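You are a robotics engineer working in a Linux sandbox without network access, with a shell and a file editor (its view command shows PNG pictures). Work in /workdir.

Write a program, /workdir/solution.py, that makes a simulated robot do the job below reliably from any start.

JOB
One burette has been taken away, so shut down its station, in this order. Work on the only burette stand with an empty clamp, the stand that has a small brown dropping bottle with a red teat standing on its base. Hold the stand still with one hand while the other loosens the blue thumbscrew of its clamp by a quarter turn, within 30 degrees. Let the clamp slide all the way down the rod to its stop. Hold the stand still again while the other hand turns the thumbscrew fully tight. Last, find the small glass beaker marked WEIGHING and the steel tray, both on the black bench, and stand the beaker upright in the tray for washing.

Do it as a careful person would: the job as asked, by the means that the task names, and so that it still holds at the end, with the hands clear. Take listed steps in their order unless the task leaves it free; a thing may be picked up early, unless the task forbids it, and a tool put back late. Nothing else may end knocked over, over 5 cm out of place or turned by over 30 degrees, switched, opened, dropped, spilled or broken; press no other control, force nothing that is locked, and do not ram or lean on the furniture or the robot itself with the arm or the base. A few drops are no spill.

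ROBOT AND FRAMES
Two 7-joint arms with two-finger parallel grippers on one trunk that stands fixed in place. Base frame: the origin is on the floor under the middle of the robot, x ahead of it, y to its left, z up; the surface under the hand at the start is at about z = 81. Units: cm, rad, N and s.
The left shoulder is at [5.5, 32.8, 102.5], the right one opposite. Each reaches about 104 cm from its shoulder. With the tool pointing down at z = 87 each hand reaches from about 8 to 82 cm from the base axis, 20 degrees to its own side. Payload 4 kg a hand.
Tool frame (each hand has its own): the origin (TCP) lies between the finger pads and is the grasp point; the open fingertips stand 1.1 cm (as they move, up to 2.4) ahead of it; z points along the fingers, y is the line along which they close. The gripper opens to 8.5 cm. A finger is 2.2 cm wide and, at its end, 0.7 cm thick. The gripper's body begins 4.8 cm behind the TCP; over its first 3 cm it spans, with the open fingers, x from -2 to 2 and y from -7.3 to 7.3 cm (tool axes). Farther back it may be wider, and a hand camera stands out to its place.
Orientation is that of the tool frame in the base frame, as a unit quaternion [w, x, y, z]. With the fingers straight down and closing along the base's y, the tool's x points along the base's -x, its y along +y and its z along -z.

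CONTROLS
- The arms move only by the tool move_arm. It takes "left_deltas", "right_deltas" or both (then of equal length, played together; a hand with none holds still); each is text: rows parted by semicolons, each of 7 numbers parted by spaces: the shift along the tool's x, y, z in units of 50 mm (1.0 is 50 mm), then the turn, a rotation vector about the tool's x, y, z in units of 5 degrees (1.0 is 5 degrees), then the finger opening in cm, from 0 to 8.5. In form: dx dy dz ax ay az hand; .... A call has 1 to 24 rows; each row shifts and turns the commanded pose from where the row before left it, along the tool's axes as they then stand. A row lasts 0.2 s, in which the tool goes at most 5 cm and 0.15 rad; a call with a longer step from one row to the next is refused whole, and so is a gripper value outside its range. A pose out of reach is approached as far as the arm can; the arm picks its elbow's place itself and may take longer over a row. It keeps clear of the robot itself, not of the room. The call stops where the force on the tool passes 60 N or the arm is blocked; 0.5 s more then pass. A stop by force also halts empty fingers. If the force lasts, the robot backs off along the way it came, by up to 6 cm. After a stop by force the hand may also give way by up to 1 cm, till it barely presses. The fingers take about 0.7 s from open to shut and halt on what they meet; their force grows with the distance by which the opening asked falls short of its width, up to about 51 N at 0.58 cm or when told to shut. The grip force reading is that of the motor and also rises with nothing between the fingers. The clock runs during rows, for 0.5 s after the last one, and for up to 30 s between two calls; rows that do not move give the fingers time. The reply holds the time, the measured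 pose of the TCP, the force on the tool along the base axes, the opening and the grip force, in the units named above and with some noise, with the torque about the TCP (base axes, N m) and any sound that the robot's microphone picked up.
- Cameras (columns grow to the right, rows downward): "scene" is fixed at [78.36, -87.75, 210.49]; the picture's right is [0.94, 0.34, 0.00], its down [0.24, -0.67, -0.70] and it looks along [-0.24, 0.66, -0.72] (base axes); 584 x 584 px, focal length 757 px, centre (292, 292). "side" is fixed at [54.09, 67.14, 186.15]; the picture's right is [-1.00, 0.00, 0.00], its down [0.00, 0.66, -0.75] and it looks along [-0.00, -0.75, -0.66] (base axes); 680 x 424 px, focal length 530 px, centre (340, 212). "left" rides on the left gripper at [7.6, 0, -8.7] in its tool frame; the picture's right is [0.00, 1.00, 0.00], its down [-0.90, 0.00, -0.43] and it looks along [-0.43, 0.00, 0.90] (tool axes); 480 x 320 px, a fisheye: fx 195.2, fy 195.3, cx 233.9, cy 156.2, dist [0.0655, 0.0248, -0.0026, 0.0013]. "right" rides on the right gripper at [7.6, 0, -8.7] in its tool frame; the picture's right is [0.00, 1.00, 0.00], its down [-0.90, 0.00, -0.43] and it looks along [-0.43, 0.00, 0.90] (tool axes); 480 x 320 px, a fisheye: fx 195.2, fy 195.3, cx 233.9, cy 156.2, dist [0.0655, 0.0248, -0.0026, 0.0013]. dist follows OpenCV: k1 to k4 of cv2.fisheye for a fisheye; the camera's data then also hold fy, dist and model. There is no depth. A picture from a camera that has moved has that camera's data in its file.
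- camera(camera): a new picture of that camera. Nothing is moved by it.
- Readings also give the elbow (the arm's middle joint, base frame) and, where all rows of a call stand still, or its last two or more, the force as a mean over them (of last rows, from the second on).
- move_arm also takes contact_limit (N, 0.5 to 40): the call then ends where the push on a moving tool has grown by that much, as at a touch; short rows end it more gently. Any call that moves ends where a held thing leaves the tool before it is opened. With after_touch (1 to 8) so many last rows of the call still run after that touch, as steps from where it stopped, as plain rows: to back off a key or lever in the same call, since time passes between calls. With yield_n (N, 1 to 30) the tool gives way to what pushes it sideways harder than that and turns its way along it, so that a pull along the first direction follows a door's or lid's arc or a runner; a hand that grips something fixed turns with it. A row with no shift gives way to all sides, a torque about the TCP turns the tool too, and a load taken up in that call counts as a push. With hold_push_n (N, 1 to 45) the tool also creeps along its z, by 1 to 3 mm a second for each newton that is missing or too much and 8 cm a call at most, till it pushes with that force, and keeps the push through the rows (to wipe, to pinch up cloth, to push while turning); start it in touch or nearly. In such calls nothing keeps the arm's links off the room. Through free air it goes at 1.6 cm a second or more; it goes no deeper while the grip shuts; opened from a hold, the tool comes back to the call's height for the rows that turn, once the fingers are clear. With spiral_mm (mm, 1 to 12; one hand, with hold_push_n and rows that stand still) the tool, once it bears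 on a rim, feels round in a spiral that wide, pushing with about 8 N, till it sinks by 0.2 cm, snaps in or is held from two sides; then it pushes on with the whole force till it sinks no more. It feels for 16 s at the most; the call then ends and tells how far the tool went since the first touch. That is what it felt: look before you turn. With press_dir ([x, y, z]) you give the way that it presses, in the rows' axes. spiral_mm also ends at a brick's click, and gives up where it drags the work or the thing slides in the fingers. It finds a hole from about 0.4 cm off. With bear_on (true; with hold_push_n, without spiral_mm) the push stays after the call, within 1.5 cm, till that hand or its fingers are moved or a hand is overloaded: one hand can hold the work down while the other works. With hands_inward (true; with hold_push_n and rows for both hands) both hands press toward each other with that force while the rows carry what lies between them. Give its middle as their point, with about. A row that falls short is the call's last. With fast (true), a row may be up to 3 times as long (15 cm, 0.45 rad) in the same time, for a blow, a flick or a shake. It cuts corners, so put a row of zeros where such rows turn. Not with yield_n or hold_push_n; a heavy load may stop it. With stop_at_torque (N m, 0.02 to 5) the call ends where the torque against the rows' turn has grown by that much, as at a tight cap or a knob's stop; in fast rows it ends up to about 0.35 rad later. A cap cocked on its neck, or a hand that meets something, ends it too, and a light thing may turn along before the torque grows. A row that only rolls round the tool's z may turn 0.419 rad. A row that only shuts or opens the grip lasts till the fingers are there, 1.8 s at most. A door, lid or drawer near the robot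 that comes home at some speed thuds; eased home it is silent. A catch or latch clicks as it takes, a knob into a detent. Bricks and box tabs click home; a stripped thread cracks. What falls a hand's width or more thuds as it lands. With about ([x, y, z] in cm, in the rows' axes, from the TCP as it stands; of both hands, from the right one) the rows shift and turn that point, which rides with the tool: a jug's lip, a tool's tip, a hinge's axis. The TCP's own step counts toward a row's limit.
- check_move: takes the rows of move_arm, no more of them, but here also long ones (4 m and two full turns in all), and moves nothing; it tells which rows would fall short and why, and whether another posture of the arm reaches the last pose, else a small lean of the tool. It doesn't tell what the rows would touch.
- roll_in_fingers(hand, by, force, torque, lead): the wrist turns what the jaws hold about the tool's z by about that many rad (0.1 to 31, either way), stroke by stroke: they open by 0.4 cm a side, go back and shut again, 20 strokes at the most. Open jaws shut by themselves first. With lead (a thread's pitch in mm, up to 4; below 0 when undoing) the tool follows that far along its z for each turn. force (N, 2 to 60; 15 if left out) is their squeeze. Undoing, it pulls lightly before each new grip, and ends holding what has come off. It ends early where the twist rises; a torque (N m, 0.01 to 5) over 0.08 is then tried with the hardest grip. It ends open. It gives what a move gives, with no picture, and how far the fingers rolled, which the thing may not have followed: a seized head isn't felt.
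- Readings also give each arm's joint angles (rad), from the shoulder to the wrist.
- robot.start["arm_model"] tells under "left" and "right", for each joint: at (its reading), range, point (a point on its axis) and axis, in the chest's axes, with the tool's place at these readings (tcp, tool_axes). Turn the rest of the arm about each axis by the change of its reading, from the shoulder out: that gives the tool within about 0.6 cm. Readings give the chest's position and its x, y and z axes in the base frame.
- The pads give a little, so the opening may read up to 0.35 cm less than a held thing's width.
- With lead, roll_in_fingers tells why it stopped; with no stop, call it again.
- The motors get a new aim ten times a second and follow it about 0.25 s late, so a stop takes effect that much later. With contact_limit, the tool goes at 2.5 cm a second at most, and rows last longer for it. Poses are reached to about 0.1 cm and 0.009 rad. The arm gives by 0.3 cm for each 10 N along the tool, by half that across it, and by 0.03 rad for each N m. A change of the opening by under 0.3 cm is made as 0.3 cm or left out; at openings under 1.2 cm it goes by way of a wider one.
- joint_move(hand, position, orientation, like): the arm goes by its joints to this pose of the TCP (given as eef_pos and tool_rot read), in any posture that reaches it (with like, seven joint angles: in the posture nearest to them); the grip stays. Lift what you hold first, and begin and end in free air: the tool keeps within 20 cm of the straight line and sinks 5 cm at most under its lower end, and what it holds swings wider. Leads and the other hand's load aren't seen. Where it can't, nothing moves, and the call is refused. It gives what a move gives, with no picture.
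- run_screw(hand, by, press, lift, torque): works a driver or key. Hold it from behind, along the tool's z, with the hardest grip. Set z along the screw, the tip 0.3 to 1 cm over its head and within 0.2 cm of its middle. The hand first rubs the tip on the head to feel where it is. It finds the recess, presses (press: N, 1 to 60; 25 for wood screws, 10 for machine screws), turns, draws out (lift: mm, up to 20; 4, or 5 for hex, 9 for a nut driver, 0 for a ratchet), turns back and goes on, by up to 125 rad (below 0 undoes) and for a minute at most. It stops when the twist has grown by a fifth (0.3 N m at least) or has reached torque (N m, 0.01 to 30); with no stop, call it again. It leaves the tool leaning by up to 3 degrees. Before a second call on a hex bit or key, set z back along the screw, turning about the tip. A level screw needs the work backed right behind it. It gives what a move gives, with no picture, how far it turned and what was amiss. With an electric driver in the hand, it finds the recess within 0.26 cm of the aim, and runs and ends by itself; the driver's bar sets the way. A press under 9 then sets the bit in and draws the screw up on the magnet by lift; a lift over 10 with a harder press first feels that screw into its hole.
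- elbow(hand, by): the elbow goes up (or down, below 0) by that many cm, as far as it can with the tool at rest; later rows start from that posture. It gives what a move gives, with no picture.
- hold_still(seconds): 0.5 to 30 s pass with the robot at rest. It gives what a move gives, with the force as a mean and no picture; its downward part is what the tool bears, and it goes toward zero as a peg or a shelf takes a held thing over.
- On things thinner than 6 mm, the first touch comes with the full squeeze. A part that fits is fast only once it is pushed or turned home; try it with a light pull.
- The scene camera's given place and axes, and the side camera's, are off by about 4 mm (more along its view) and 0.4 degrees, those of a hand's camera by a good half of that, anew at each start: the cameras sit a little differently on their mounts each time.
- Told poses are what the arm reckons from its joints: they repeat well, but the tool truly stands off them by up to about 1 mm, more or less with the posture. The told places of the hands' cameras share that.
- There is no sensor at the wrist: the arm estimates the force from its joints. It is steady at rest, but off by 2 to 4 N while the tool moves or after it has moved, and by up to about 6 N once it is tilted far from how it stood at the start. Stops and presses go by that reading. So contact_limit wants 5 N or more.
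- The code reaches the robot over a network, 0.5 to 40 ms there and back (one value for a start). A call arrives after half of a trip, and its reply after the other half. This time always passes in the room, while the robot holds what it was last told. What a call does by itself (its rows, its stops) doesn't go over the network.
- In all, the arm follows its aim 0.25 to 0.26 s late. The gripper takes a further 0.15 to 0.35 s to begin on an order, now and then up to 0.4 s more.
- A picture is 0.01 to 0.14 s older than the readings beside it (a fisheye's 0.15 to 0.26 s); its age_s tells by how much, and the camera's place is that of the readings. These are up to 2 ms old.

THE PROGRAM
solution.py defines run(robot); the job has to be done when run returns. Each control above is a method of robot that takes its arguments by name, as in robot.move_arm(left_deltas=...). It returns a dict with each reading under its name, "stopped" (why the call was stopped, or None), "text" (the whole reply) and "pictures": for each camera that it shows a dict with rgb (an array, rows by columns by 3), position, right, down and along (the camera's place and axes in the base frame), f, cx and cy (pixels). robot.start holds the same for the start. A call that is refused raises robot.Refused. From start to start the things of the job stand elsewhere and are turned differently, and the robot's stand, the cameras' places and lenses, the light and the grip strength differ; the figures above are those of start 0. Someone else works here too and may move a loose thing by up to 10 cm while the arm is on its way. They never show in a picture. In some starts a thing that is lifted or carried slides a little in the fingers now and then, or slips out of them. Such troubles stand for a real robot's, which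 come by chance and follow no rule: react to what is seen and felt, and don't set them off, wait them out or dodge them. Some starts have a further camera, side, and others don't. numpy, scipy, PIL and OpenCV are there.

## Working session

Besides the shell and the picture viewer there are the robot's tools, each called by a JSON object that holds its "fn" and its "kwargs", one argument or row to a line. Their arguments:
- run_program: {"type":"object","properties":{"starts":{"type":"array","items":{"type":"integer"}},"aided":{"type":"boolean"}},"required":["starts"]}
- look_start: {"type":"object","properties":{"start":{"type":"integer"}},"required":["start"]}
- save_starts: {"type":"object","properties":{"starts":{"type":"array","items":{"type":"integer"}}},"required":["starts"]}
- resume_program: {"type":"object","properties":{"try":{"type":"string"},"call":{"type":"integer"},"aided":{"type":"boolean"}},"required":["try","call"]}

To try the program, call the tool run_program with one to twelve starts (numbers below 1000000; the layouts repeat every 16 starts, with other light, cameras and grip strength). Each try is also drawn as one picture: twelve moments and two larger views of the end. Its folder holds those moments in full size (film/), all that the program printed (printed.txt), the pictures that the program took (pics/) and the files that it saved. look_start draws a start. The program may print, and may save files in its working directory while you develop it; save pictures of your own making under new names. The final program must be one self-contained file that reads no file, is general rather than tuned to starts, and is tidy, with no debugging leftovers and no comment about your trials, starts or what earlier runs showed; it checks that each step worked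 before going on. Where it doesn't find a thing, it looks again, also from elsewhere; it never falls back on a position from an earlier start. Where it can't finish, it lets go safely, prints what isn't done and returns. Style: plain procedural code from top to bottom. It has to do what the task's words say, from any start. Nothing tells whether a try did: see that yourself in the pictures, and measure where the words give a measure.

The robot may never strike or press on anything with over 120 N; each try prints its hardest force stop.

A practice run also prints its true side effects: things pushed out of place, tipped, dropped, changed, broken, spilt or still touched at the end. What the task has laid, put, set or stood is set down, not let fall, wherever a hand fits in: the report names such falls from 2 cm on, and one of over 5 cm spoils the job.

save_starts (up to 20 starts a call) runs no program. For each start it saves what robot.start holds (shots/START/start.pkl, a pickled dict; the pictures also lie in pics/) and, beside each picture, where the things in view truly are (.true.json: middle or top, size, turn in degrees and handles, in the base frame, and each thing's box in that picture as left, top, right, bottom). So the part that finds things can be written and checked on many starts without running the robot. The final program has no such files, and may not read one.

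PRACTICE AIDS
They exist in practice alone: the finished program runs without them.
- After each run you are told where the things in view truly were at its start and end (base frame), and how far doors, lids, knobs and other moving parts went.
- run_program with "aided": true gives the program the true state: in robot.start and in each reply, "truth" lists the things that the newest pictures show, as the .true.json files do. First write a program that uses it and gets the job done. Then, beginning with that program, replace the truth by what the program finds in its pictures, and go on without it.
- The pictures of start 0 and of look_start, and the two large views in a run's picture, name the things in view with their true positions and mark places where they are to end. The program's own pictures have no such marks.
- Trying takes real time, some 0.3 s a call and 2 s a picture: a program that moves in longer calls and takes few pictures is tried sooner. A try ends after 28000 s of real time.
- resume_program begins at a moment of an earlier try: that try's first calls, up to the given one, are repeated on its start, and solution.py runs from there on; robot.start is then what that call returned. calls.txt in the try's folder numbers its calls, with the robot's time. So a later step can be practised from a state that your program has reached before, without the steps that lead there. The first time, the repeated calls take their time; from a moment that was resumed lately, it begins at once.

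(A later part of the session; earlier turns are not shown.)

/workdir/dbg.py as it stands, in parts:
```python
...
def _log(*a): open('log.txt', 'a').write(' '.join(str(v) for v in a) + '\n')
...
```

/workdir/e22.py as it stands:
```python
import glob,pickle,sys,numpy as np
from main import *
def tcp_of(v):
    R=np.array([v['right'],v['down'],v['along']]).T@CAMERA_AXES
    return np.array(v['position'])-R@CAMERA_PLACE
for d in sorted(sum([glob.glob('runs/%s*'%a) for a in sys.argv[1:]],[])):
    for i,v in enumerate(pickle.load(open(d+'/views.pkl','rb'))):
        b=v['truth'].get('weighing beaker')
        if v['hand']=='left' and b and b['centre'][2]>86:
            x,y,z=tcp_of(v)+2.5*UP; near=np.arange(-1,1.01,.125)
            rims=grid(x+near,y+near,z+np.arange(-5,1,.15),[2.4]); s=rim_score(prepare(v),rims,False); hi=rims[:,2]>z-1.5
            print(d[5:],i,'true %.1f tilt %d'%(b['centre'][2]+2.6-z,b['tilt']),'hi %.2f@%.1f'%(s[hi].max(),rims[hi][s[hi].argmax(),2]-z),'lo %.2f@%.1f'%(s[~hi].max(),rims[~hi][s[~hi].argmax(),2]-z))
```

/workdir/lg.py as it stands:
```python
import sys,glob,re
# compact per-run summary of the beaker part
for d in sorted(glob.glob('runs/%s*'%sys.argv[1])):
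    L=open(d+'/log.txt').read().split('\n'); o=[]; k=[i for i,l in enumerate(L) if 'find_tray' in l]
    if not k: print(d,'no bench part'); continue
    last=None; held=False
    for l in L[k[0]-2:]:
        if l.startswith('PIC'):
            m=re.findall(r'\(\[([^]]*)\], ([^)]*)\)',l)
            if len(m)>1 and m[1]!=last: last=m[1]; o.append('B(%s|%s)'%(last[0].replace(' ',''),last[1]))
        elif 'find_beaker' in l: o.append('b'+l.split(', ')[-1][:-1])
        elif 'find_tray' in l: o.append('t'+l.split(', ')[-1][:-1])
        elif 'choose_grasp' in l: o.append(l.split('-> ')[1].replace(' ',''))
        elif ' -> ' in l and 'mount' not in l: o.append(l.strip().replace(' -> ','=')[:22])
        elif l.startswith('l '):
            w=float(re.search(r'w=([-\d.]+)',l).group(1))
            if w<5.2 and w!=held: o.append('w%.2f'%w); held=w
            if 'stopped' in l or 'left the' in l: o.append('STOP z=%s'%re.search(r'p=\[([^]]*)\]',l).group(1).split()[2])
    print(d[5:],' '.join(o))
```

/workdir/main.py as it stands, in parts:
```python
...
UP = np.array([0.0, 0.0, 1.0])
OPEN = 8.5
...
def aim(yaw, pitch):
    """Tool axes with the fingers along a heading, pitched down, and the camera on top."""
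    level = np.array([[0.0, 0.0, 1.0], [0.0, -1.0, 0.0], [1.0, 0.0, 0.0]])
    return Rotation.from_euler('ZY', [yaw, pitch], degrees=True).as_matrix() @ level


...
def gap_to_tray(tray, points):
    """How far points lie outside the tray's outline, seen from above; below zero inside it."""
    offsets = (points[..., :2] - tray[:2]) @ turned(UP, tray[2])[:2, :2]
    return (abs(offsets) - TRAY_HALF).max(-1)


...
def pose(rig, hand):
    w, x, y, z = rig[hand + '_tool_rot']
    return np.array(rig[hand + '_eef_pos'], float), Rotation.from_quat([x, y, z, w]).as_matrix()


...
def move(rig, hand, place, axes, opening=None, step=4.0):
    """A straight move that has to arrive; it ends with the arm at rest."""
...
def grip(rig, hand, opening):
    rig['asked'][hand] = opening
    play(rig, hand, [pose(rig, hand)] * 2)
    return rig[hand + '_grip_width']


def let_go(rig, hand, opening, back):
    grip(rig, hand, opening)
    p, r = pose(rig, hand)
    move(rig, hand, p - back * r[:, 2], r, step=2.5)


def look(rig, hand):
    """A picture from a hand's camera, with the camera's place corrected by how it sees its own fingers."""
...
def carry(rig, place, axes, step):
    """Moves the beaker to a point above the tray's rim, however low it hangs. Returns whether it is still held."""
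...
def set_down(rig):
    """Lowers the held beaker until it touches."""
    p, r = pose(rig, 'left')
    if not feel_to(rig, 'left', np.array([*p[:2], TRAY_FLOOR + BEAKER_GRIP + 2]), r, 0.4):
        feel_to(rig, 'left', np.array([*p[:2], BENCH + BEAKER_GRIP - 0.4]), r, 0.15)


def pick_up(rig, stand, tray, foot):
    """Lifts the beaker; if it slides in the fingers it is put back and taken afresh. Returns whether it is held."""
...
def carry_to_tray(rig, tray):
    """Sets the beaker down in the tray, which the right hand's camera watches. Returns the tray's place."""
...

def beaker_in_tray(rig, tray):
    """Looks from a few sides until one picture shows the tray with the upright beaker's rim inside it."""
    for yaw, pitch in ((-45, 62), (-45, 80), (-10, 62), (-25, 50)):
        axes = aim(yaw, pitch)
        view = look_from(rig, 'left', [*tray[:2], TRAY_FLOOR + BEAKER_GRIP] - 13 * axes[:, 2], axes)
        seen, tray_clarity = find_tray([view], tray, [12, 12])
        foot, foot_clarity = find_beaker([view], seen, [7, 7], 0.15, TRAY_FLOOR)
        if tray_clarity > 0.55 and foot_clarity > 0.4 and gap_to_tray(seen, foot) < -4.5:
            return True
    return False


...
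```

{"fn": "run_program", "kwargs": {
  "starts": [19,34,36,37,30,40],
  "aided": true
}}

```text
start 19: the program ran to its end; ended at 152 s after 84 calls; force stops 0; side effects: none; picture: runs/021_start19/film.png
truly, at the start (base frame, cm): burette stand middle [78.2, 15.6, 111.9], turned -90.0 degrees; third stand thumbscrew middle [73.0, 17.6, 134.4], turned to 0.0 degrees (shut 0.0, open 180.0); third stand burette clamp middle [76.5, 16.8, 134.4], slid to -0.0 (shut 0.0, open 43.0); weighing beaker middle [46.6, 22.0, 84.0], turned 76.0 degrees; steel tray top [47.0, -10.0, 81.3], turned -90.0 degrees; small glass funnel middle [50.0, -35.0, 86.1], turned -90.0 degrees; steel tray middle [47.0, -10.0, 83.1], turned -90.0 degrees; upturned acid burette clamp lever middle [73.9, -25.0, 134.4], turned to -0.5 degrees (shut 0.0, open 35.0); third stand free clamp lever middle [74.0, 23.1, 134.4], turned to -12.0 degrees (shut 0.0, open 35.0); acid burette stopcock middle [71.6, 61.2, 119.9], turned to 0.0 degrees (shut 0.0, open 90.0); fourth stand thumbscrew middle [73.0, -16.6, 134.1], turned to -0.0 degrees (shut 0.0, open 180.0); alkali burette clamp lever middle [73.9, 44.2, 136.7], turned to -0.5 degrees (shut 0.0, open 35.0)
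truly, at the end (base frame, cm): burette stand middle [78.2, 15.6, 111.9], turned -90.0 degrees; third stand thumbscrew middle [73.0, 16.2, 91.4], turned to 0.1 degrees (shut 0.0, open 180.0); third stand burette clamp middle [76.5, 15.4, 91.4], slid to 43.0 (shut 0.0, open 43.0); weighing beaker middle [47.4, -9.7, 84.4], turned 30.0 degrees; steel tray top [47.0, -10.0, 81.3], turned -90.0 degrees; steel tray middle [47.0, -10.0, 83.1], turned -90.0 degrees; small glass funnel middle [50.0, -35.0, 86.1], turned -90.0 degrees; upturned alkali burette clamp lever middle [73.9, 7.3, 91.4], turned to -12.0 degrees (shut 0.0, open 35.0); upturned acid burette clamp lever middle [73.9, -25.0, 134.4], turned to -0.5 degrees (shut 0.0, open 35.0); fourth stand thumbscrew middle [73.0, -16.6, 134.1], turned to -0.0 degrees (shut 0.0, open 180.0); burette stand middle [78.2, -14.7, 111.7], turned -90.0 degrees; fourth stand burette clamp middle [76.5, -16.7, 134.1], slid to 0.0 (shut 0.0, open 42.0); upturned acid burette middle [74.0, -28.7, 147.0], turned 91.0 degrees; beaker middle [85.3, -35.8, 116.7], turned -122.0 degrees; amber alkali burette clamp lever middle [73.9, -8.7, 133.9], turned to -0.5 degrees (shut 0.0, open 35.0); third stand free clamp lever middle [73.9, 21.7, 91.4], turned to -12.0 degrees (shut 0.0, open 35.0)
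truly, parts that move: third stand thumbscrew turns from 0 (shut) to 180 (open) degrees: 0 at the start, 0 to 104.3 on the way, 0.1 at the end; third stand burette clamp slides from 0 (shut) to 430 (open) mm: -0 at the start, -0 to 430 on the way, 430 at the end; upturned acid burette clamp lever turns from 0 (shut) to 35 (open) degrees: -0.5 at the start, -0.5 to -0.5 on the way, -0.5 at the end; third stand free clamp lever turns from 0 (shut) to 35 (open) degrees: -12 at the start, -12 to -12 on the way, -12 at the end; acid burette stopcock turns from 0 (shut) to 90 (open) degrees: 0 at the start, 0 to 0 on the way, 0 at the end; fourth stand thumbscrew turns from 0 (shut) to 180 (open) degrees: -0 at the start, -0 to -0 on the way, -0 at the end; alkali burette clamp lever turns from 0 (shut) to 35 (open) degrees: -0.5 at the start, -0.5 to -0.5 on the way, -0.5 at the end; upturned alkali burette clamp lever turns from 0 (shut) to 35 (open) degrees: -12 at the start, -12 to -12 on the way, -12 at the end
The station is shut down and the beaker stands in the tray.

start 34: the program ran to its end; ended at 150 s after 86 calls; force stops 0; side effects: none; picture: runs/021_start34/film.png
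truly, at the start (base frame, cm): burette stand middle [73.2, 5.6, 111.9], turned -90.0 degrees; third stand thumbscrew middle [68.0, 7.6, 134.4], turned to 0.0 degrees (shut 0.0, open 180.0); third stand burette clamp middle [71.5, 6.8, 134.4], slid to -0.0 (shut 0.0, open 43.0); weighing beaker middle [32.2, 14.6, 84.0], turned -149.0 degrees; steel tray top [42.0, -20.0, 81.3], turned -90.0 degrees; alkali burette pinch bead middle [69.0, 32.6, 120.5], slid to -0.0 (shut 0.0, open 0.2); small glass funnel middle [45.0, -45.0, 86.1], turned -90.0 degrees; steel tray middle [42.0, -20.0, 83.1], turned -90.0 degrees; acid burette stopcock middle [66.6, 51.2, 119.9], turned to 0.0 degrees (shut 0.0, open 90.0); fourth stand thumbscrew middle [68.0, -26.6, 134.1], turned to -0.0 degrees (shut 0.0, open 180.0); upturned acid burette clamp lever middle [68.9, -35.0, 134.4], turned to -0.5 degrees (shut 0.0, open 35.0); alkali burette clamp lever middle [68.9, 34.2, 136.7], turned to -0.5 degrees (shut 0.0, open 35.0); amber alkali burette clamp lever middle [68.9, -18.7, 133.9], turned to -0.5 degrees (shut 0.0, open 35.0); fourth stand burette clamp middle [71.5, -26.7, 134.1], slid to 0.0 (shut 0.0, open 42.0); acid burette clamp lever middle [68.9, 48.8, 136.6], turned to -0.6 degrees (shut 0.0, open 35.0); second stand burette clamp middle [71.5, 41.4, 136.7], slid to 0.0 (shut 0.0, open 45.0)
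truly, at the end (base frame, cm): burette stand middle [73.2, 5.6, 111.9], turned -90.0 degrees; third stand thumbscrew middle [68.0, 6.2, 91.4], turned to 0.0 degrees (shut 0.0, open 180.0); third stand burette clamp middle [71.5, 5.4, 91.4], slid to 43.0 (shut 0.0, open 43.0); weighing beaker middle [42.3, -19.9, 84.4], turned 107.0 degrees; steel tray top [42.0, -20.0, 81.3], turned -90.0 degrees; steel tray middle [42.0, -20.0, 83.1], turned -90.0 degrees; small glass funnel middle [45.0, -45.0, 86.1], turned -90.0 degrees; upturned alkali burette clamp lever middle [69.0, -2.7, 91.4], turned to -12.0 degrees (shut 0.0, open 35.0); upturned acid burette clamp lever middle [68.9, -35.0, 134.4], turned to -0.5 degrees (shut 0.0, open 35.0); burette stand middle [73.2, -24.7, 111.7], turned -90.0 degrees; fourth stand thumbscrew middle [68.0, -26.6, 134.1], turned to -0.0 degrees (shut 0.0, open 180.0); fourth stand burette clamp middle [71.5, -26.7, 134.1], slid to 0.0 (shut 0.0, open 42.0); upturned acid burette middle [69.0, -38.7, 147.0], turned 91.0 degrees; beaker middle [80.3, -45.8, 116.7], turned -122.0 degrees; amber alkali burette clamp lever middle [68.9, -18.7, 133.9], turned to -0.5 degrees (shut 0.0, open 35.0); third stand free clamp lever middle [68.9, 11.8, 91.4], turned to -12.0 degrees (shut 0.0, open 35.0)
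truly, parts that move: third stand thumbscrew turns from 0 (shut) to 180 (open) degrees: 0 at the start, 0 to 104.9 on the way, 0 at the end; third stand burette clamp slides from 0 (shut) to 430 (open) mm: -0 at the start, -0 to 430 on the way, 430 at the end; alkali burette pinch bead slides from 0 (shut) to 2 (open) mm: -0 at the start, -0 to -0 on the way, -0 at the end; acid burette stopcock turns from 0 (shut) to 90 (open) degrees: 0 at the start, 0 to 0 on the way, 0 at the end; fourth stand thumbscrew turns from 0 (shut) to 180 (open) degrees: -0 at the start, -0 to -0 on the way, -0 at the end; upturned acid burette clamp lever turns from 0 (shut) to 35 (open) degrees: -0.5 at the start, -0.5 to -0.5 on the way, -0.5 at the end; alkali burette clamp lever turns from 0 (shut) to 35 (open) degrees: -0.5 at the start, -0.5 to -0.5 on the way, -0.5 at the end; amber alkali burette clamp lever turns from 0 (shut) to 35 (open) degrees: -0.5 at the start, -0.5 to -0.5 on the way, -0.5 at the end
The station is shut down and the beaker stands in the tray.

start 36: the program ran to its end; ended at 151 s after 86 calls; force stops 0; side effects: none; picture: runs/021_start36/film.png
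truly, at the start (base frame, cm): burette stand middle [73.2, 15.6, 111.9], turned -90.0 degrees; third stand thumbscrew middle [68.0, 17.6, 134.4], turned to 0.0 degrees (shut 0.0, open 180.0); third stand burette clamp middle [71.5, 16.8, 134.4], slid to -0.0 (shut 0.0, open 43.0); weighing beaker middle [35.4, 18.0, 84.0], turned 78.0 degrees; steel tray top [42.0, -10.0, 81.3], turned -90.0 degrees; small glass funnel middle [45.0, -35.0, 86.1], turned -90.0 degrees; steel tray middle [42.0, -10.0, 83.1], turned -90.0 degrees; upturned acid burette clamp lever middle [68.9, -25.0, 134.4], turned to -0.5 degrees (shut 0.0, open 35.0); third stand free clamp lever middle [69.0, 23.1, 134.4], turned to -12.0 degrees (shut 0.0, open 35.0); acid burette stopcock middle [66.6, 61.2, 119.9], turned to 0.0 degrees (shut 0.0, open 90.0); alkali burette clamp lever middle [68.9, 44.2, 136.7], turned to -0.5 degrees (shut 0.0, open 35.0); fourth stand thumbscrew middle [68.0, -16.6, 134.1], turned to -0.0 degrees (shut 0.0, open 180.0); second stand thumbscrew middle [68.0, 51.3, 136.7], turned to 0.0 degrees (shut 0.0, open 180.0); beaker middle [80.3, -35.8, 116.7], turned -122.0 degrees; fourth stand burette clamp middle [71.5, -16.7, 134.1], slid to 0.0 (shut 0.0, open 42.0); dropping bottle middle [81.0, 38.6, 118.0], turned -128.0 degrees
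truly, at the end (base frame, cm): burette stand middle [73.2, 15.6, 111.9], turned -90.0 degrees; third stand thumbscrew middle [68.0, 16.2, 91.4], turned to 0.0 degrees (shut 0.0, open 180.0); third stand burette clamp middle [71.5, 15.4, 91.4], slid to 43.0 (shut 0.0, open 43.0); weighing beaker middle [42.0, -10.1, 84.4], turned -27.0 degrees; steel tray top [42.0, -10.0, 81.3], turned -90.0 degrees; steel tray middle [42.0, -10.0, 83.1], turned -90.0 degrees; small glass funnel middle [45.0, -35.0, 86.1], turned -90.0 degrees; upturned alkali burette clamp lever middle [68.9, 7.3, 91.4], turned to -12.0 degrees (shut 0.0, open 35.0); upturned acid burette clamp lever middle [68.9, -25.0, 134.4], turned to -0.5 degrees (shut 0.0, open 35.0); right cupboard left drawer middle [49.2, -0.7, 63.2], slid to 1.4 (shut 0.0, open 36.0); burette stand middle [73.2, -14.7, 111.7], turned -90.0 degrees; fourth stand thumbscrew middle [68.0, -16.6, 134.1], turned to -0.0 degrees (shut 0.0, open 180.0); fourth stand burette clamp middle [71.5, -16.7, 134.1], slid to 0.0 (shut 0.0, open 42.0); upturned acid burette middle [69.0, -28.7, 147.0], turned 91.0 degrees; beaker middle [80.3, -35.8, 116.7], turned -122.0 degrees; amber alkali burette clamp lever middle [68.9, -8.7, 133.9], turned to -0.5 degrees (shut 0.0, open 35.0)
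truly, parts that move: third stand thumbscrew turns from 0 (shut) to 180 (open) degrees: 0 at the start, 0 to 104.3 on the way, 0 at the end; third stand burette clamp slides from 0 (shut) to 430 (open) mm: -0 at the start, -0 to 430 on the way, 430 at the end; upturned acid burette clamp lever turns from 0 (shut) to 35 (open) degrees: -0.5 at the start, -0.5 to -0.5 on the way, -0.5 at the end; third stand free clamp lever turns from 0 (shut) to 35 (open) degrees: -12 at the start, -12 to -12 on the way, -12 at the end; acid burette stopcock turns from 0 (shut) to 90 (open) degrees: 0 at the start, 0 to 0 on the way, 0 at the end; alkali burette clamp lever turns from 0 (shut) to 35 (open) degrees: -0.5 at the start, -0.5 to -0.5 on the way, -0.5 at the end; fourth stand thumbscrew turns from 0 (shut) to 180 (open) degrees: -0 at the start, -0 to -0 on the way, -0 at the end; second stand thumbscrew turns from 0 (shut) to 180 (open) degrees: 0 at the start, 0 to 0 on the way, 0 at the end
The station is shut down and the beaker stands in the tray.

start 37: the program ran to its end; ended at 148 s after 84 calls; force stops 0; side effects: none; picture: runs/021_start37/film.png
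truly, at the start (base frame, cm): burette stand middle [78.2, 15.6, 111.9], turned -90.0 degrees; third stand thumbscrew middle [73.0, 17.6, 134.4], turned to 0.0 degrees (shut 0.0, open 180.0); third stand burette clamp middle [76.5, 16.8, 134.4], slid to -0.0 (shut 0.0, open 43.0); weighing beaker middle [59.4, 1.5, 84.0], turned -109.0 degrees; steel tray top [47.0, -10.0, 81.3], turned -90.0 degrees; small glass funnel middle [50.0, -35.0, 86.1], turned -90.0 degrees; steel tray middle [47.0, -10.0, 83.1], turned -90.0 degrees; upturned acid burette clamp lever middle [73.9, -25.0, 134.4], turned to -0.5 degrees (shut 0.0, open 35.0); third stand free clamp lever middle [74.0, 23.1, 134.4], turned to -12.0 degrees (shut 0.0, open 35.0); fourth stand thumbscrew middle [73.0, -16.6, 134.1], turned to -0.0 degrees (shut 0.0, open 180.0); alkali burette clamp lever middle [73.9, 44.2, 136.7], turned to -0.5 degrees (shut 0.0, open 35.0)
truly, at the end (base frame, cm): burette stand middle [78.2, 15.6, 111.9], turned -90.0 degrees; third stand thumbscrew middle [73.0, 16.2, 91.4], turned to 0.0 degrees (shut 0.0, open 180.0); third stand burette clamp middle [76.5, 15.4, 91.4], slid to 43.0 (shut 0.0, open 43.0); weighing beaker middle [47.1, -9.7, 84.4], turned -154.0 degrees; steel tray top [47.0, -10.0, 81.3], turned -90.0 degrees; steel tray middle [47.0, -10.0, 83.1], turned -90.0 degrees; small glass funnel middle [50.0, -35.0, 86.1], turned -90.0 degrees; upturned alkali burette clamp lever middle [73.9, 7.3, 91.4], turned to -12.0 degrees (shut 0.0, open 35.0); upturned acid burette clamp lever middle [73.9, -25.0, 134.4], turned to -0.5 degrees (shut 0.0, open 35.0); fourth stand thumbscrew middle [73.0, -16.6, 134.1], turned to -0.0 degrees (shut 0.0, open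 180.0); burette stand middle [78.2, -14.7, 111.7], turned -90.0 degrees; fourth stand burette clamp middle [76.5, -16.7, 134.1], slid to 0.0 (shut 0.0, open 42.0); upturned acid burette middle [74.0, -28.7, 147.0], turned 91.0 degrees; beaker middle [85.3, -35.8, 116.7], turned -122.0 degrees; amber alkali burette clamp lever middle [73.9, -8.7, 133.9], turned to -0.5 degrees (shut 0.0, open 35.0); third stand free clamp lever middle [73.9, 21.7, 91.4], turned to -12.0 degrees (shut 0.0, open 35.0)
truly, parts that move: third stand thumbscrew turns from 0 (shut) to 180 (open) degrees: 0 at the start, 0 to 104.5 on the way, 0 at the end; third stand burette clamp slides from 0 (shut) to 430 (open) mm: -0 at the start, -0 to 430 on the way, 430 at the end; upturned acid burette clamp lever turns from 0 (shut) to 35 (open) degrees: -0.5 at the start, -0.5 to -0.5 on the way, -0.5 at the end; third stand free clamp lever turns from 0 (shut) to 35 (open) degrees: -12 at the start, -12 to -12 on the way, -12 at the end; fourth stand thumbscrew turns from 0 (shut) to 180 (open) degrees: -0 at the start, -0 to -0 on the way, -0 at the end; alkali burette clamp lever turns from 0 (shut) to 35 (open) degrees: -0.5 at the start, -0.5 to -0.5 on the way, -0.5 at the end; upturned alkali burette clamp lever turns from 0 (shut) to 35 (open) degrees: -12 at the start, -12 to -12 on the way, -12 at the end; amber alkali burette clamp lever turns from 0 (shut) to 35 (open) degrees: -0.5 at the start, -0.5 to -0.5 on the way, -0.5 at the end
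The station is shut down and the beaker stands in the tray.

start 30: the program ran to its end; ended at 153 s after 84 calls; force stops 0; side effects: none; picture: runs/021_start30/film.png
truly, at the start (base frame, cm): burette stand middle [73.2, 15.6, 111.9], turned -90.0 degrees; third stand thumbscrew middle [68.0, 17.6, 134.4], turned to 0.0 degrees (shut 0.0, open 180.0); third stand burette clamp middle [71.5, 16.8, 134.4], slid to -0.0 (shut 0.0, open 43.0); weighing beaker middle [40.5, 7.5, 84.0], turned -36.0 degrees; steel tray top [42.0, -10.0, 81.3], turned -90.0 degrees; small glass funnel middle [45.0, -35.0, 86.1], turned -90.0 degrees; steel tray middle [42.0, -10.0, 83.1], turned -90.0 degrees; upturned acid burette clamp lever middle [68.9, -25.0, 134.4], turned to -0.5 degrees (shut 0.0, open 35.0); third stand free clamp lever middle [69.0, 23.1, 134.4], turned to -12.0 degrees (shut 0.0, open 35.0); acid burette stopcock middle [66.6, 61.2, 119.9], turned to 0.0 degrees (shut 0.0, open 90.0); alkali burette clamp lever middle [68.9, 44.2, 136.7], turned to -0.5 degrees (shut 0.0, open 35.0); fourth stand thumbscrew middle [68.0, -16.6, 134.1], turned to -0.0 degrees (shut 0.0, open 180.0); second stand thumbscrew middle [68.0, 51.3, 136.7], turned to 0.0 degrees (shut 0.0, open 180.0); beaker middle [80.3, -35.8, 116.7], turned -122.0 degrees; fourth stand burette clamp middle [71.5, -16.7, 134.1], slid to 0.0 (shut 0.0, open 42.0); dropping bottle middle [81.0, 38.6, 118.0], turned -128.0 degrees
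truly, at the end (base frame, cm): burette stand middle [73.2, 15.6, 111.9], turned -90.0 degrees; third stand thumbscrew middle [68.0, 16.2, 91.4], turned to 0.0 degrees (shut 0.0, open 180.0); third stand burette clamp middle [71.5, 15.4, 91.4], slid to 43.0 (shut 0.0, open 43.0); weighing beaker middle [42.0, -9.8, 84.4], turned -141.0 degrees; steel tray top [42.0, -10.0, 81.3], turned -90.0 degrees; steel tray middle [42.0, -10.0, 83.1], turned -90.0 degrees; small glass funnel middle [45.0, -35.0, 86.1], turned -90.0 degrees; upturned alkali burette clamp lever middle [68.9, 7.3, 91.4], turned to -12.0 degrees (shut 0.0, open 35.0); upturned acid burette clamp lever middle [68.9, -25.0, 134.4], turned to -0.5 degrees (shut 0.0, open 35.0); right cupboard left drawer middle [49.2, -0.7, 63.2], slid to 1.4 (shut 0.0, open 36.0); fourth stand thumbscrew middle [68.0, -16.6, 134.1], turned to -0.0 degrees (shut 0.0, open 180.0); burette stand middle [73.2, -14.7, 111.7], turned -90.0 degrees; fourth stand burette clamp middle [71.5, -16.7, 134.1], slid to 0.0 (shut 0.0, open 42.0); upturned acid burette middle [69.0, -28.7, 147.0], turned 91.0 degrees; beaker middle [80.3, -35.8, 116.7], turned -122.0 degrees; amber alkali burette clamp lever middle [68.9, -8.7, 133.9], turned to -0.5 degrees (shut 0.0, open 35.0)
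truly, parts that move: third stand thumbscrew turns from 0 (shut) to 180 (open) degrees: 0 at the start, 0 to 103.4 on the way, 0 at the end; third stand burette clamp slides from 0 (shut) to 430 (open) mm: -0 at the start, -0 to 430 on the way, 430 at the end; upturned acid burette clamp lever turns from 0 (shut) to 35 (open) degrees: -0.5 at the start, -0.5 to -0.5 on the way, -0.5 at the end; third stand free clamp lever turns from 0 (shut) to 35 (open) degrees: -12 at the start, -12 to -12 on the way, -12 at the end; acid burette stopcock turns from 0 (shut) to 90 (open) degrees: 0 at the start, 0 to 0 on the way, 0 at the end; alkali burette clamp lever turns from 0 (shut) to 35 (open) degrees: -0.5 at the start, -0.5 to -0.5 on the way, -0.5 at the end; fourth stand thumbscrew turns from 0 (shut) to 180 (open) degrees: -0 at the start, -0 to -0 on the way, -0 at the end; second stand thumbscrew turns from 0 (shut) to 180 (open) degrees: 0 at the start, 0 to 0 on the way, 0 at the end
The station is shut down and the beaker stands in the tray.

start 40: the program ran to its end; ended at 150 s after 84 calls; force stops 0; side effects: none; picture: runs/021_start40/film.png
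truly, at the start (base frame, cm): burette stand middle [73.2, 10.6, 111.9], turned -90.0 degrees; third stand thumbscrew middle [68.0, 12.6, 134.4], turned to 0.0 degrees (shut 0.0, open 180.0); third stand burette clamp middle [71.5, 11.8, 134.4], slid to -0.0 (shut 0.0, open 43.0); weighing beaker middle [41.7, 28.1, 84.0], turned -138.0 degrees; steel tray top [42.0, -15.0, 81.3], turned -90.0 degrees; small glass funnel middle [45.0, -40.0, 86.1], turned -90.0 degrees; steel tray middle [42.0, -15.0, 83.1], turned -90.0 degrees; acid burette stopcock middle [66.6, 56.2, 119.9], turned to 0.0 degrees (shut 0.0, open 90.0); upturned acid burette clamp lever middle [68.9, -30.0, 134.4], turned to -0.5 degrees (shut 0.0, open 35.0); fourth stand thumbscrew middle [68.0, -21.6, 134.1], turned to -0.0 degrees (shut 0.0, open 180.0); alkali burette clamp lever middle [68.9, 39.2, 136.7], turned to -0.5 degrees (shut 0.0, open 35.0); second stand thumbscrew middle [68.0, 46.3, 136.7], turned to 0.0 degrees (shut 0.0, open 180.0); third stand free clamp lever middle [69.0, 18.1, 134.4], turned to -12.0 degrees (shut 0.0, open 35.0); fourth stand burette clamp middle [71.5, -21.7, 134.1], slid to 0.0 (shut 0.0, open 42.0); amber alkali burette clamp lever middle [68.9, -13.7, 133.9], turned to -0.5 degrees (shut 0.0, open 35.0); second stand burette clamp middle [71.5, 46.4, 136.7], slid to 0.0 (shut 0.0, open 45.0)
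truly, at the end (base frame, cm): burette stand middle [73.2, 10.6, 111.9], turned -90.0 degrees; third stand thumbscrew middle [68.0, 11.3, 91.4], turned to 0.0 degrees (shut 0.0, open 180.0); third stand burette clamp middle [71.5, 10.4, 91.4], slid to 43.0 (shut 0.0, open 43.0); weighing beaker middle [42.2, -14.5, 84.4], turned 178.0 degrees; steel tray top [42.0, -15.0, 81.3], turned -90.0 degrees; steel tray middle [42.0, -15.0, 83.1], turned -90.0 degrees; small glass funnel middle [45.0, -40.0, 86.1], turned -90.0 degrees; upturned alkali burette clamp lever middle [68.9, 2.4, 91.4], turned to -12.0 degrees (shut 0.0, open 35.0); upturned acid burette clamp lever middle [68.9, -30.0, 134.4], turned to -0.5 degrees (shut 0.0, open 35.0); fourth stand thumbscrew middle [68.0, -21.6, 134.1], turned to -0.0 degrees (shut 0.0, open 180.0); burette stand middle [73.2, -19.7, 111.7], turned -90.0 degrees; fourth stand burette clamp middle [71.5, -21.7, 134.1], slid to 0.0 (shut 0.0, open 42.0); upturned acid burette middle [69.0, -33.7, 147.0], turned 91.0 degrees; beaker middle [80.3, -40.8, 116.7], turned -122.0 degrees; amber alkali burette clamp lever middle [68.9, -13.7, 133.9], turned to -0.5 degrees (shut 0.0, open 35.0); third stand free clamp lever middle [69.0, 16.8, 91.4], turned to -12.0 degrees (shut 0.0, open 35.0)
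truly, parts that move: third stand thumbscrew turns from 0 (shut) to 180 (open) degrees: 0 at the start, 0 to 104.1 on the way, 0 at the end; third stand burette clamp slides from 0 (shut) to 430 (open) mm: -0 at the start, -0 to 430 on the way, 430 at the end; acid burette stopcock turns from 0 (shut) to 90 (open) degrees: 0 at the start, 0 to 0 on the way, 0 at the end; upturned acid burette clamp lever turns from 0 (shut) to 35 (open) degrees: -0.5 at the start, -0.5 to -0.5 on the way, -0.5 at the end; fourth stand thumbscrew turns from 0 (shut) to 180 (open) degrees: -0 at the start, -0 to -0 on the way, -0 at the end; alkali burette clamp lever turns from 0 (shut) to 35 (open) degrees: -0.5 at the start, -0.5 to -0.5 on the way, -0.5 at the end; second stand thumbscrew turns from 0 (shut) to 180 (open) degrees: 0 at the start, 0 to 0 on the way, 0 at the end; third stand free clamp lever turns from 0 (shut) to 35 (open) degrees: -12 at the start, -12 to -12 on the way, -12 at the end
The station is shut down and the beaker stands in the tray.
```

```bash
cd /workdir && python3 lg.py 021 | sed 's/carry_to_tray=[^t]*//; s/take_beaker=/tb=/g; s/pick_up=True//; s/beaker_in_tray/in/'; python3 e22.py 021
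```

```text
021_start19 B(46.6,22.0,84.0|0) t0.89 b0.86 (0,75) b1.00 b1.00 b1.00 w4.58 tb=True B(46.5,22.0,93.5|0) sits_well=True  B(47.3,-9.6,93.5|0) t0.84 STOP z=84.42 B(47.4,-9.7,84.4|0) t0.68 t0.87 b0.40 in=True
021_start30 B(40.5,7.5,84.0|0) t0.91 b0.89 (60,62) b1.00 b1.00 b1.00 w4.68 tb=True B(40.5,7.5,93.4|1) sits_well=True  B(42.0,-9.8,93.4|1) t0.94 STOP z=84.5 B(42.0,-9.8,84.4|1) t0.65 t0.87 b0.51 in=True
021_start34 B(32.2,14.6,84.0|0) t0.79 b0.65 (60,62) b1.00 b1.00 b1.00 w4.67 tb=True B(32.1,14.7,93.6|0) sits_well=True  w4.65 B(42.4,-19.8,93.4|0) t0.98 STOP z=84.39 B(42.3,-19.8,84.4|0) t0.66 t0.87 b0.38 t0.93 b0.78 in=True
021_start36 B(35.4,18.0,84.0|0) t0.91 b0.83 (60,62) b1.00 b1.00 b1.00 w4.61 tb=True B(35.4,18.0,93.4|0) sits_well=True  B(42.0,-10.1,93.4|0) t0.88 w4.55 STOP z=84.56 B(42.0,-10.1,84.4|0) t0.71 t0.93 b0.17 t1.00 b0.91 in=True
021_start37 B(59.4,1.5,84.0|0) t0.85 b0.89 (0,62) b1.00 b1.00 b1.00 w4.64 tb=True B(59.4,1.5,93.4|0) sits_well=True  B(47.2,-9.8,93.4|0) t0.93 w4.60 STOP z=84.49 B(47.1,-9.8,84.4|0) t0.65 t0.93 b0.67 in=True
021_start40 B(41.7,28.1,84.0|0) t0.85 b0.93 (0,90) b0.96 b0.96 b0.98 w4.47 tb=True B(41.7,28.1,93.4|0) sits_well=True  B(42.1,-14.4,93.5|0) t0.80 STOP z=84.46 B(42.2,-14.5,84.4|0) t0.60 t0.87 b0.69 in=True
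021_start19 20 true 0.1 tilt 0 hi 0.90@0.1 lo 0.28@-2.9
021_start30 20 true -0.2 tilt 1 hi 0.83@-0.2 lo 0.42@-3.8
021_start34 20 true 0.2 tilt 0 hi 0.90@0.3 lo 0.32@-1.5
021_start36 20 true 0.1 tilt 0 hi 1.00@-0.0 lo 0.35@-1.7
021_start37 20 true -0.1 tilt 0 hi 0.80@-0.0 lo 0.41@-1.7
021_start40 20 true 0.2 tilt 0 hi 0.55@-0.3 lo 0.28@-1.5
```

```bash
cd /workdir
cat > x4.py <<'EOF'

def run(robot):
    rig = dict(robot.start, robot=robot); rig['asked'] = {'left': 0, 'right': OPEN}
    rig['pad views'] = {'left': [], 'right': []}; rig['mount'] = {'left': np.zeros(3), 'right': np.zeros(3)}
    def tr(tag):
        look(rig, 'left'); b = _T['weighing beaker']; _log('TR', tag, np.round(np.array(b['centre']) - pose(rig, 'left')[0], 1), b['tilt'])
    try:
        let_go(rig, 'left', 7, 7); look(rig, 'left')
        stand = {'yaw': 0.0, 'front': np.array([_T['third stand thumbscrew']['centre'][0] - 3, 17.6, 82.8])}
        tray = np.array([*_T['steel tray']['centre'][:2], 90.])
        for k in range(8):
            foot = np.array([*_T['weighing beaker']['centre'][:2], 81.])
            if not pick_up(rig, stand, tray, foot): _log('TR lost'); break
            tr('up')
            ok = carry(rig, [50, 30 - 22 * (k % 2)], aim(0, 62) if abs(pose(rig, 'left')[1][2, 0] - .47) < .05 else pose(rig, 'left')[1], 2.5)
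            tr('over')
            if ok: set_down(rig); tr('down')
            let_go(rig, 'left', 7, 9); look(rig, 'left')
    finally: pickle.dump(_V, open('views.pkl', 'wb'))
EOF
cat main.py dbg.py x4.py > solution.py
```

```text
(no output)
```

{"fn": "resume_program", "kwargs": {
  "try": "014_start37",
  "call": 73,
  "aided": true
}}

```text
start 37: the program ran to its end; ended at 422 s after 219 calls; force stops 0; side effects: none; picture: runs/022_start37/film.png
truly, at the start (base frame, cm): burette stand middle [78.2, 15.6, 111.9], turned -90.0 degrees; third stand thumbscrew middle [73.0, 17.6, 134.4], turned to 0.0 degrees (shut 0.0, open 180.0); third stand burette clamp middle [76.5, 16.8, 134.4], slid to -0.0 (shut 0.0, open 43.0); weighing beaker middle [59.4, 1.5, 84.0], turned -109.0 degrees; steel tray top [47.0, -10.0, 81.3], turned -90.0 degrees; small glass funnel middle [50.0, -35.0, 86.1], turned -90.0 degrees; steel tray middle [47.0, -10.0, 83.1], turned -90.0 degrees; upturned acid burette clamp lever middle [73.9, -25.0, 134.4], turned to -0.5 degrees (shut 0.0, open 35.0); third stand free clamp lever middle [74.0, 23.1, 134.4], turned to -12.0 degrees (shut 0.0, open 35.0); fourth stand thumbscrew middle [73.0, -16.6, 134.1], turned to -0.0 degrees (shut 0.0, open 180.0); alkali burette clamp lever middle [73.9, 44.2, 136.7], turned to -0.5 degrees (shut 0.0, open 35.0)
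truly, at the end (base frame, cm): burette stand middle [78.2, 15.6, 111.9], turned -90.0 degrees; third stand thumbscrew middle [73.0, 16.2, 91.4], turned to 0.0 degrees (shut 0.0, open 180.0); third stand burette clamp middle [76.5, 15.4, 91.4], slid to 43.0 (shut 0.0, open 43.0); weighing beaker middle [50.2, 8.1, 84.0], turned -87.0 degrees; steel tray top [47.0, -10.0, 81.3], turned -90.0 degrees; steel tray middle [47.0, -10.0, 83.1], turned -90.0 degrees; upturned alkali burette clamp lever middle [73.9, 7.3, 91.4], turned to -12.0 degrees (shut 0.0, open 35.0); third stand free clamp lever middle [73.9, 21.8, 91.4], turned to -12.0 degrees (shut 0.0, open 35.0); upturned acid burette clamp lever middle [73.9, -25.0, 134.4], turned to -0.5 degrees (shut 0.0, open 35.0); small glass funnel middle [50.0, -35.0, 86.1], turned -90.0 degrees; dropper middle [80.7, 20.6, 90.8], turned -120.0 degrees; dropping bottle middle [80.7, 20.6, 88.0], turned -120.0 degrees; fourth stand thumbscrew middle [73.0, -16.6, 134.1], turned to -0.0 degrees (shut 0.0, open 180.0); burette stand middle [78.2, -14.7, 111.7], turned -90.0 degrees; fourth stand burette clamp middle [76.5, -16.7, 134.1], slid to 0.0 (shut 0.0, open 42.0); upturned acid burette middle [74.0, -28.7, 147.0], turned 91.0 degrees
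truly, parts that move: third stand thumbscrew turns from 0 (shut) to 180 (open) degrees: 0 at the start, 0 to 0 on the way, 0 at the end; third stand burette clamp slides from 0 (shut) to 430 (open) mm: -0 at the start, -0 to 430 on the way, 430 at the end; upturned acid burette clamp lever turns from 0 (shut) to 35 (open) degrees: -0.5 at the start, -0.5 to -0.5 on the way, -0.5 at the end; third stand free clamp lever turns from 0 (shut) to 35 (open) degrees: -12 at the start, -12 to -12 on the way, -12 at the end; fourth stand thumbscrew turns from 0 (shut) to 180 (open) degrees: -0 at the start, -0 to -0 on the way, -0 at the end; alkali burette clamp lever turns from 0 (shut) to 35 (open) degrees: -0.5 at the start, -0.5 to -0.5 on the way, -0.5 at the end; upturned alkali burette clamp lever turns from 0 (shut) to 35 (open) degrees: -12 at the start, -12 to -12 on the way, -12 at the end; fourth stand burette clamp slides from 0 (shut) to 420 (open) mm: 0 at the start, 0 to 0 on the way, 0 at the end
```

```bash
cd /workdir && grep -h "^TR\|sits_well\|hear\|left the\|take_beaker -> F" runs/022*/log.txt | cut -c1-100 | tr '\n' ';' | tr -s ' '; python3 e22.py 022 | awk '$4<-0.5'
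```

```text
 sits_well -> False; sits_well -> True;TR up [ 0.1 -0. -0.1] 0;l t=167.9 n=14 p=[54.23 17.85 93.51] z=[ 0.46 -0.01 -0.89] e=[ 4.23 -12.15 0.01] 0.009 F=[-2.2, 0;TR over [ 3.1 -5.4 -9.5] 2; sits_well -> True;TR up [ 0.1 0. -0. ] 0;TR over [ 0.2 0.1 -0.1] 1;TR down [ 0.1 0. -0. ] 1; sits_well -> True;TR up [ 0.1 0. -0.2] 0;TR over [ 0.2 0.1 -0.1] 0;TR down [ 0.1 0.1 -0.2] 0;l t=238.8 n=9 p=[49.89 30.11 93.51] z=[ 0.25 -0. -0.97] e=[-0.07 0.04 0.01] 0.000 F=[-1.3, 0.4, ; sits_well -> False;TR up [ 0.1 -0. -0.1] 0;TR over [ 0.2 0. -0.2] 0;TR down [ 0.1 -0.1 -0.1] 0; sits_well -> True;TR up [ 0.2 -0. -0.1] 1;TR over [ 0.2 -0. -0.1] 0;TR down [ 0.2 0. -0.1] 0; sits_well -> True;TR up [ 0.2 0. -0.1] 0;TR over [ 0.2 0. -0.1] 0;TR down [ 0.2 -0. -0.1] 0; sits_well -> True;TR up [-0. -0.1 -0.6] 1;TR over [ 0. 0. -0.6] 1;TR down [ 0.1 0. -0.6] 1; sits_well -> False; sits_well -> True;TR up [ 0.2 -0. -0.2] 0;TR over [ 0.2 0. -0.1] 0;TR down [ 0.2 0. -0.2] 0;022_start37 4 true -3.3 tilt 7 hi 0.32@0.1 lo 0.51@-3.3
022_start37 35 true -2.1 tilt 4 hi 0.41@-1.4 lo 0.80@-2.1
022_start37 62 true -0.6 tilt 1 hi 1.00@-0.6 lo 0.41@-1.7
022_start37 63 true -0.6 tilt 1 hi 1.00@-0.6 lo 0.42@-1.7
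022_start37 64 true -0.6 tilt 1 hi 1.00@-0.6 lo 0.38@-1.5
022_start37 70 true -2.3 tilt 0 hi 0.38@-1.2 lo 0.95@-2.1
```

```bash
cd /workdir && grep -n -B3 -A7 "hear\|left the" runs/022*/log.txt | sed 's/e=\[[^]]*\] [0-9.]* //; s/M=\[[^]]*\]//; s/q=\[[^]]*\]//; s/\[(\[73[^)]*), //; s/, (\[47.0.*//' | cut -c1-260
```

```text
45-    pick_up -> True
46-PIC 9 left ([60.0, 2.0, 93.4], 0)
47-TR up [ 0.1 -0.  -0.1] 0
48:l t=167.9 n=14 p=[54.23 17.85 93.51] z=[ 0.46 -0.01 -0.89] F=[-2.2, 0.3, 0.3]  w=2.80   stopped in row 7 (left hand): the held thing left the tool; the commanded pose is now the measured one 
49-l t=168.6 n=1 p=[54.23 17.86 93.51] z=[ 0.46 -0.   -0.89] F=[-2.3, 0.2, 0.4]  w=0.00    
50-PIC 10 left ([57.3, 12.5, 84.0], 2)
51-TR over [ 3.1 -5.4 -9.5] 2
52-l t=170.3 n=1 p=[54.24 17.86 93.51] z=[ 0.46 -0.   -0.89] F=[-2.2, 0.2, 0.2]  w=7.04    
53-l t=172.0 n=6 p=[ 50.04  17.93 101.47] z=[ 0.46 -0.   -0.89] F=[-1.6, -0.1, -0.5]  w=7.04    
54-PIC 11 left ([57.3, 12.7, 84.0], 0)
55-    choose_grasp -> (0, 62)
--
126-l t=234.6 n=13 p=[49.96 30.05 84.06] z=[ 0.25 -0.   -0.97] F=[-1.6, 0.7, -0.9]  w=7.00  {'contact_limit': 7}  
127-l t=236.4 n=1 p=[49.96 30.07 84.07] z=[ 0.25 -0.   -0.97] F=[-1.3, 0.8, -1.3]  w=4.68    
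128-    take_beaker -> True
129:l t=238.8 n=9 p=[49.89 30.11 93.51] z=[ 0.25 -0.   -0.97] F=[-1.3, 0.4, -1.4]  w=3.60   stopped in row 9 (left hand): the held thing left the tool; the commanded pose is now the measured one 
130-l t=239.6 n=1 p=[49.89 30.11 93.51] z=[ 0.25 -0.   -0.97] F=[-1.3, 0.5, -1.4]  w=0.00    
131-l t=241.1 n=1 p=[49.89 30.11 93.51] z=[ 0.25 -0.   -0.97] F=[-1.3, 0.5, -1.4]  w=7.08    
132-l t=242.6 n=5 p=[ 48.09  30.11 100.32] z=[ 0.25 -0.   -0.97] F=[-0.6, 0.0, 0.1]  w=7.08    
133-    choose_grasp -> (0, 75)
134-l t=243.7 n=3 p=[45.86 30.12 99.47] z=[ 0.26 -0.   -0.97] F=[-0.6, 0.0, -0.5]  w=8.52    
135-PIC 31 left ([48.5, 23.3, 84.0], 0)
136-    find_beaker -> ([48.49 23.46 81.  ], 0.98)
```

```bash
cd /workdir
cat > x5.py <<'EOF'

def run(robot):
    rig = dict(robot.start, robot=robot); rig['asked'] = {'left': 0, 'right': OPEN}
    rig['pad views'] = {'left': [], 'right': []}; rig['mount'] = {'left': np.zeros(3), 'right': np.zeros(3)}
    def tr(tag):
        look(rig, 'left'); b = _T['weighing beaker']; _log('TR', tag, b['centre'], b['tilt']); return b
    try:
        let_go(rig, 'left', 7, 7); look(rig, 'left'); look(rig, 'right')
        stand = {'yaw': 0.0, 'front': np.array([_T['third stand thumbscrew']['centre'][0] - 3, 17.6, 82.8])}
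        tray = np.array([*_T['steel tray']['centre'][:2], 90.])
        for k in range(12):
            b = tr('now'); foot = np.array([*b['centre'][:2], 81.])
            if b['tilt'] > 20: print('TIPPED', b['centre']); break
            if gap_to_tray(tray, foot) > 0:
                if not pick_up(rig, stand, tray, foot): _log('TR lost'); continue
                carry_to_tray(rig, tray)
            else:
                ax = aim(-45, 62); g = foot + 3.5 * UP
                move(rig, 'left', g - 7 * ax[:, 2], ax, 7); move(rig, 'left', g, ax, step=1.5); grip(rig, 'left', 0)
                if carry(rig, g, ax, 1.5) and carry(rig, [50, tray[1] + 30], aim(0, 62), 2.5): set_down(rig)
            let_go(rig, 'left', 7, 9)
    finally: pickle.dump(_V, open('views.pkl', 'wb'))
EOF
cat main.py dbg.py x5.py > solution.py; sed -n 71,75p runs/014_start34/calls.txt runs/014_start36/calls.txt; sed -n 71,75p runs/014_start36/calls.txt
```

```text
71 125.8 s move_arm
72 128.9 s move_arm
73 130.7 s move_arm
74 132.4 s move_arm
75 136.3 s move_arm
71 127.3 s move_arm
72 130.2 s move_arm
73 132.0 s move_arm
74 133.7 s move_arm
75 137.7 s move_arm
```

{"fn": "resume_program", "kwargs": {
  "try": "014_start36",
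  "call": 73,
  "aided": true
}}

```text
start 36: the program ran to its end; ended at 225 s after 61 calls; force stops 0; side effects: weighing beaker tipped; weighing beaker was dropped, not set down; weighing beaker was let fall 5 cm into its place; picture: runs/023_start36/film.png
truly, at the start (base frame, cm): burette stand middle [73.2, 15.6, 111.9], turned -90.0 degrees; third stand thumbscrew middle [68.0, 17.6, 134.4], turned to 0.0 degrees (shut 0.0, open 180.0); third stand burette clamp middle [71.5, 16.8, 134.4], slid to -0.0 (shut 0.0, open 43.0); weighing beaker middle [35.4, 18.0, 84.0], turned 78.0 degrees; steel tray top [42.0, -10.0, 81.3], turned -90.0 degrees; small glass funnel middle [45.0, -35.0, 86.1], turned -90.0 degrees; steel tray middle [42.0, -10.0, 83.1], turned -90.0 degrees; upturned acid burette clamp lever middle [68.9, -25.0, 134.4], turned to -0.5 degrees (shut 0.0, open 35.0); third stand free clamp lever middle [69.0, 23.1, 134.4], turned to -12.0 degrees (shut 0.0, open 35.0); acid burette stopcock middle [66.6, 61.2, 119.9], turned to 0.0 degrees (shut 0.0, open 90.0); alkali burette clamp lever middle [68.9, 44.2, 136.7], turned to -0.5 degrees (shut 0.0, open 35.0); fourth stand thumbscrew middle [68.0, -16.6, 134.1], turned to -0.0 degrees (shut 0.0, open 180.0); second stand thumbscrew middle [68.0, 51.3, 136.7], turned to 0.0 degrees (shut 0.0, open 180.0); beaker middle [80.3, -35.8, 116.7], turned -122.0 degrees; fourth stand burette clamp middle [71.5, -16.7, 134.1], slid to 0.0 (shut 0.0, open 42.0); dropping bottle middle [81.0, 38.6, 118.0], turned -128.0 degrees
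truly, at the end (base frame, cm): burette stand middle [73.2, 15.6, 111.9], turned -90.0 degrees; third stand thumbscrew middle [68.0, 16.2, 91.4], turned to 0.0 degrees (shut 0.0, open 180.0); third stand burette clamp middle [71.5, 15.4, 91.4], slid to 43.0 (shut 0.0, open 43.0); weighing beaker middle [39.5, -13.3, 83.7], turned -78.0 degrees; steel tray top [42.0, -10.0, 81.3], turned -90.0 degrees; steel tray middle [42.0, -10.0, 83.1], turned -90.0 degrees; small glass funnel middle [45.0, -35.0, 86.1], turned -90.0 degrees; upturned acid burette clamp lever middle [68.9, -25.0, 134.4], turned to -0.5 degrees (shut 0.0, open 35.0); upturned alkali burette clamp lever middle [69.0, 7.3, 91.4], turned to -12.0 degrees (shut 0.0, open 35.0); fourth stand thumbscrew middle [68.0, -16.6, 134.1], turned to -0.0 degrees (shut 0.0, open 180.0); burette stand middle [73.2, -14.7, 111.7], turned -90.0 degrees; fourth stand burette clamp middle [71.5, -16.7, 134.1], slid to 0.0 (shut 0.0, open 42.0); upturned acid burette middle [69.0, -28.7, 147.0], turned 91.0 degrees; right cupboard left drawer middle [49.2, -0.7, 63.2], slid to 1.4 (shut 0.0, open 36.0); beaker middle [80.3, -35.8, 116.7], turned -122.0 degrees; amber alkali burette clamp lever middle [68.9, -8.7, 133.9], turned to -0.5 degrees (shut 0.0, open 35.0)
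truly, parts that move: third stand thumbscrew turns from 0 (shut) to 180 (open) degrees: 0 at the start, 0 to 104.4 on the way, 0 at the end; third stand burette clamp slides from 0 (shut) to 430 (open) mm: -0 at the start, -0 to 430 on the way, 430 at the end; upturned acid burette clamp lever turns from 0 (shut) to 35 (open) degrees: -0.5 at the start, -0.5 to -0.5 on the way, -0.5 at the end; third stand free clamp lever turns from 0 (shut) to 35 (open) degrees: -12 at the start, -12 to -12 on the way, -12 at the end; acid burette stopcock turns from 0 (shut) to 90 (open) degrees: 0 at the start, 0 to 0 on the way, 0 at the end; alkali burette clamp lever turns from 0 (shut) to 35 (open) degrees: -0.5 at the start, -0.5 to -0.5 on the way, -0.5 at the end; fourth stand thumbscrew turns from 0 (shut) to 180 (open) degrees: -0 at the start, -0 to -0 on the way, -0 at the end; second stand thumbscrew turns from 0 (shut) to 180 (open) degrees: 0 at the start, 0 to 0 on the way, 0 at the end
TIPPED [39.5, -13.3, 83.7]
```

```bash
cd /workdir && cat > ev.sh <<'EOF'
grep -h "^TR\|sits_well -> F\|hear\|left the\|take_beaker -> F" runs/$1*/log.txt | sed 's/ z=\[.*stopped.*/ OUT/; s/ z=\[.*heard.*/ THUD/' | cut -c1-60 | tr '\n' ';' | tr -s ' '; echo
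EOF
sh ev.sh 023
```

```text
TR now [35.4, 18.0, 84.0] 0;TR now [42.1, -10.1, 84.4] 0;TR now [50.2, 20.0, 84.0] 0;TR now [42.1, -10.2, 84.4] 0;l t=220.7 n=9 p=[ 42.1 -10.18 93.49] OUT;TR now [39.5, -13.3, 83.7] 89;
```

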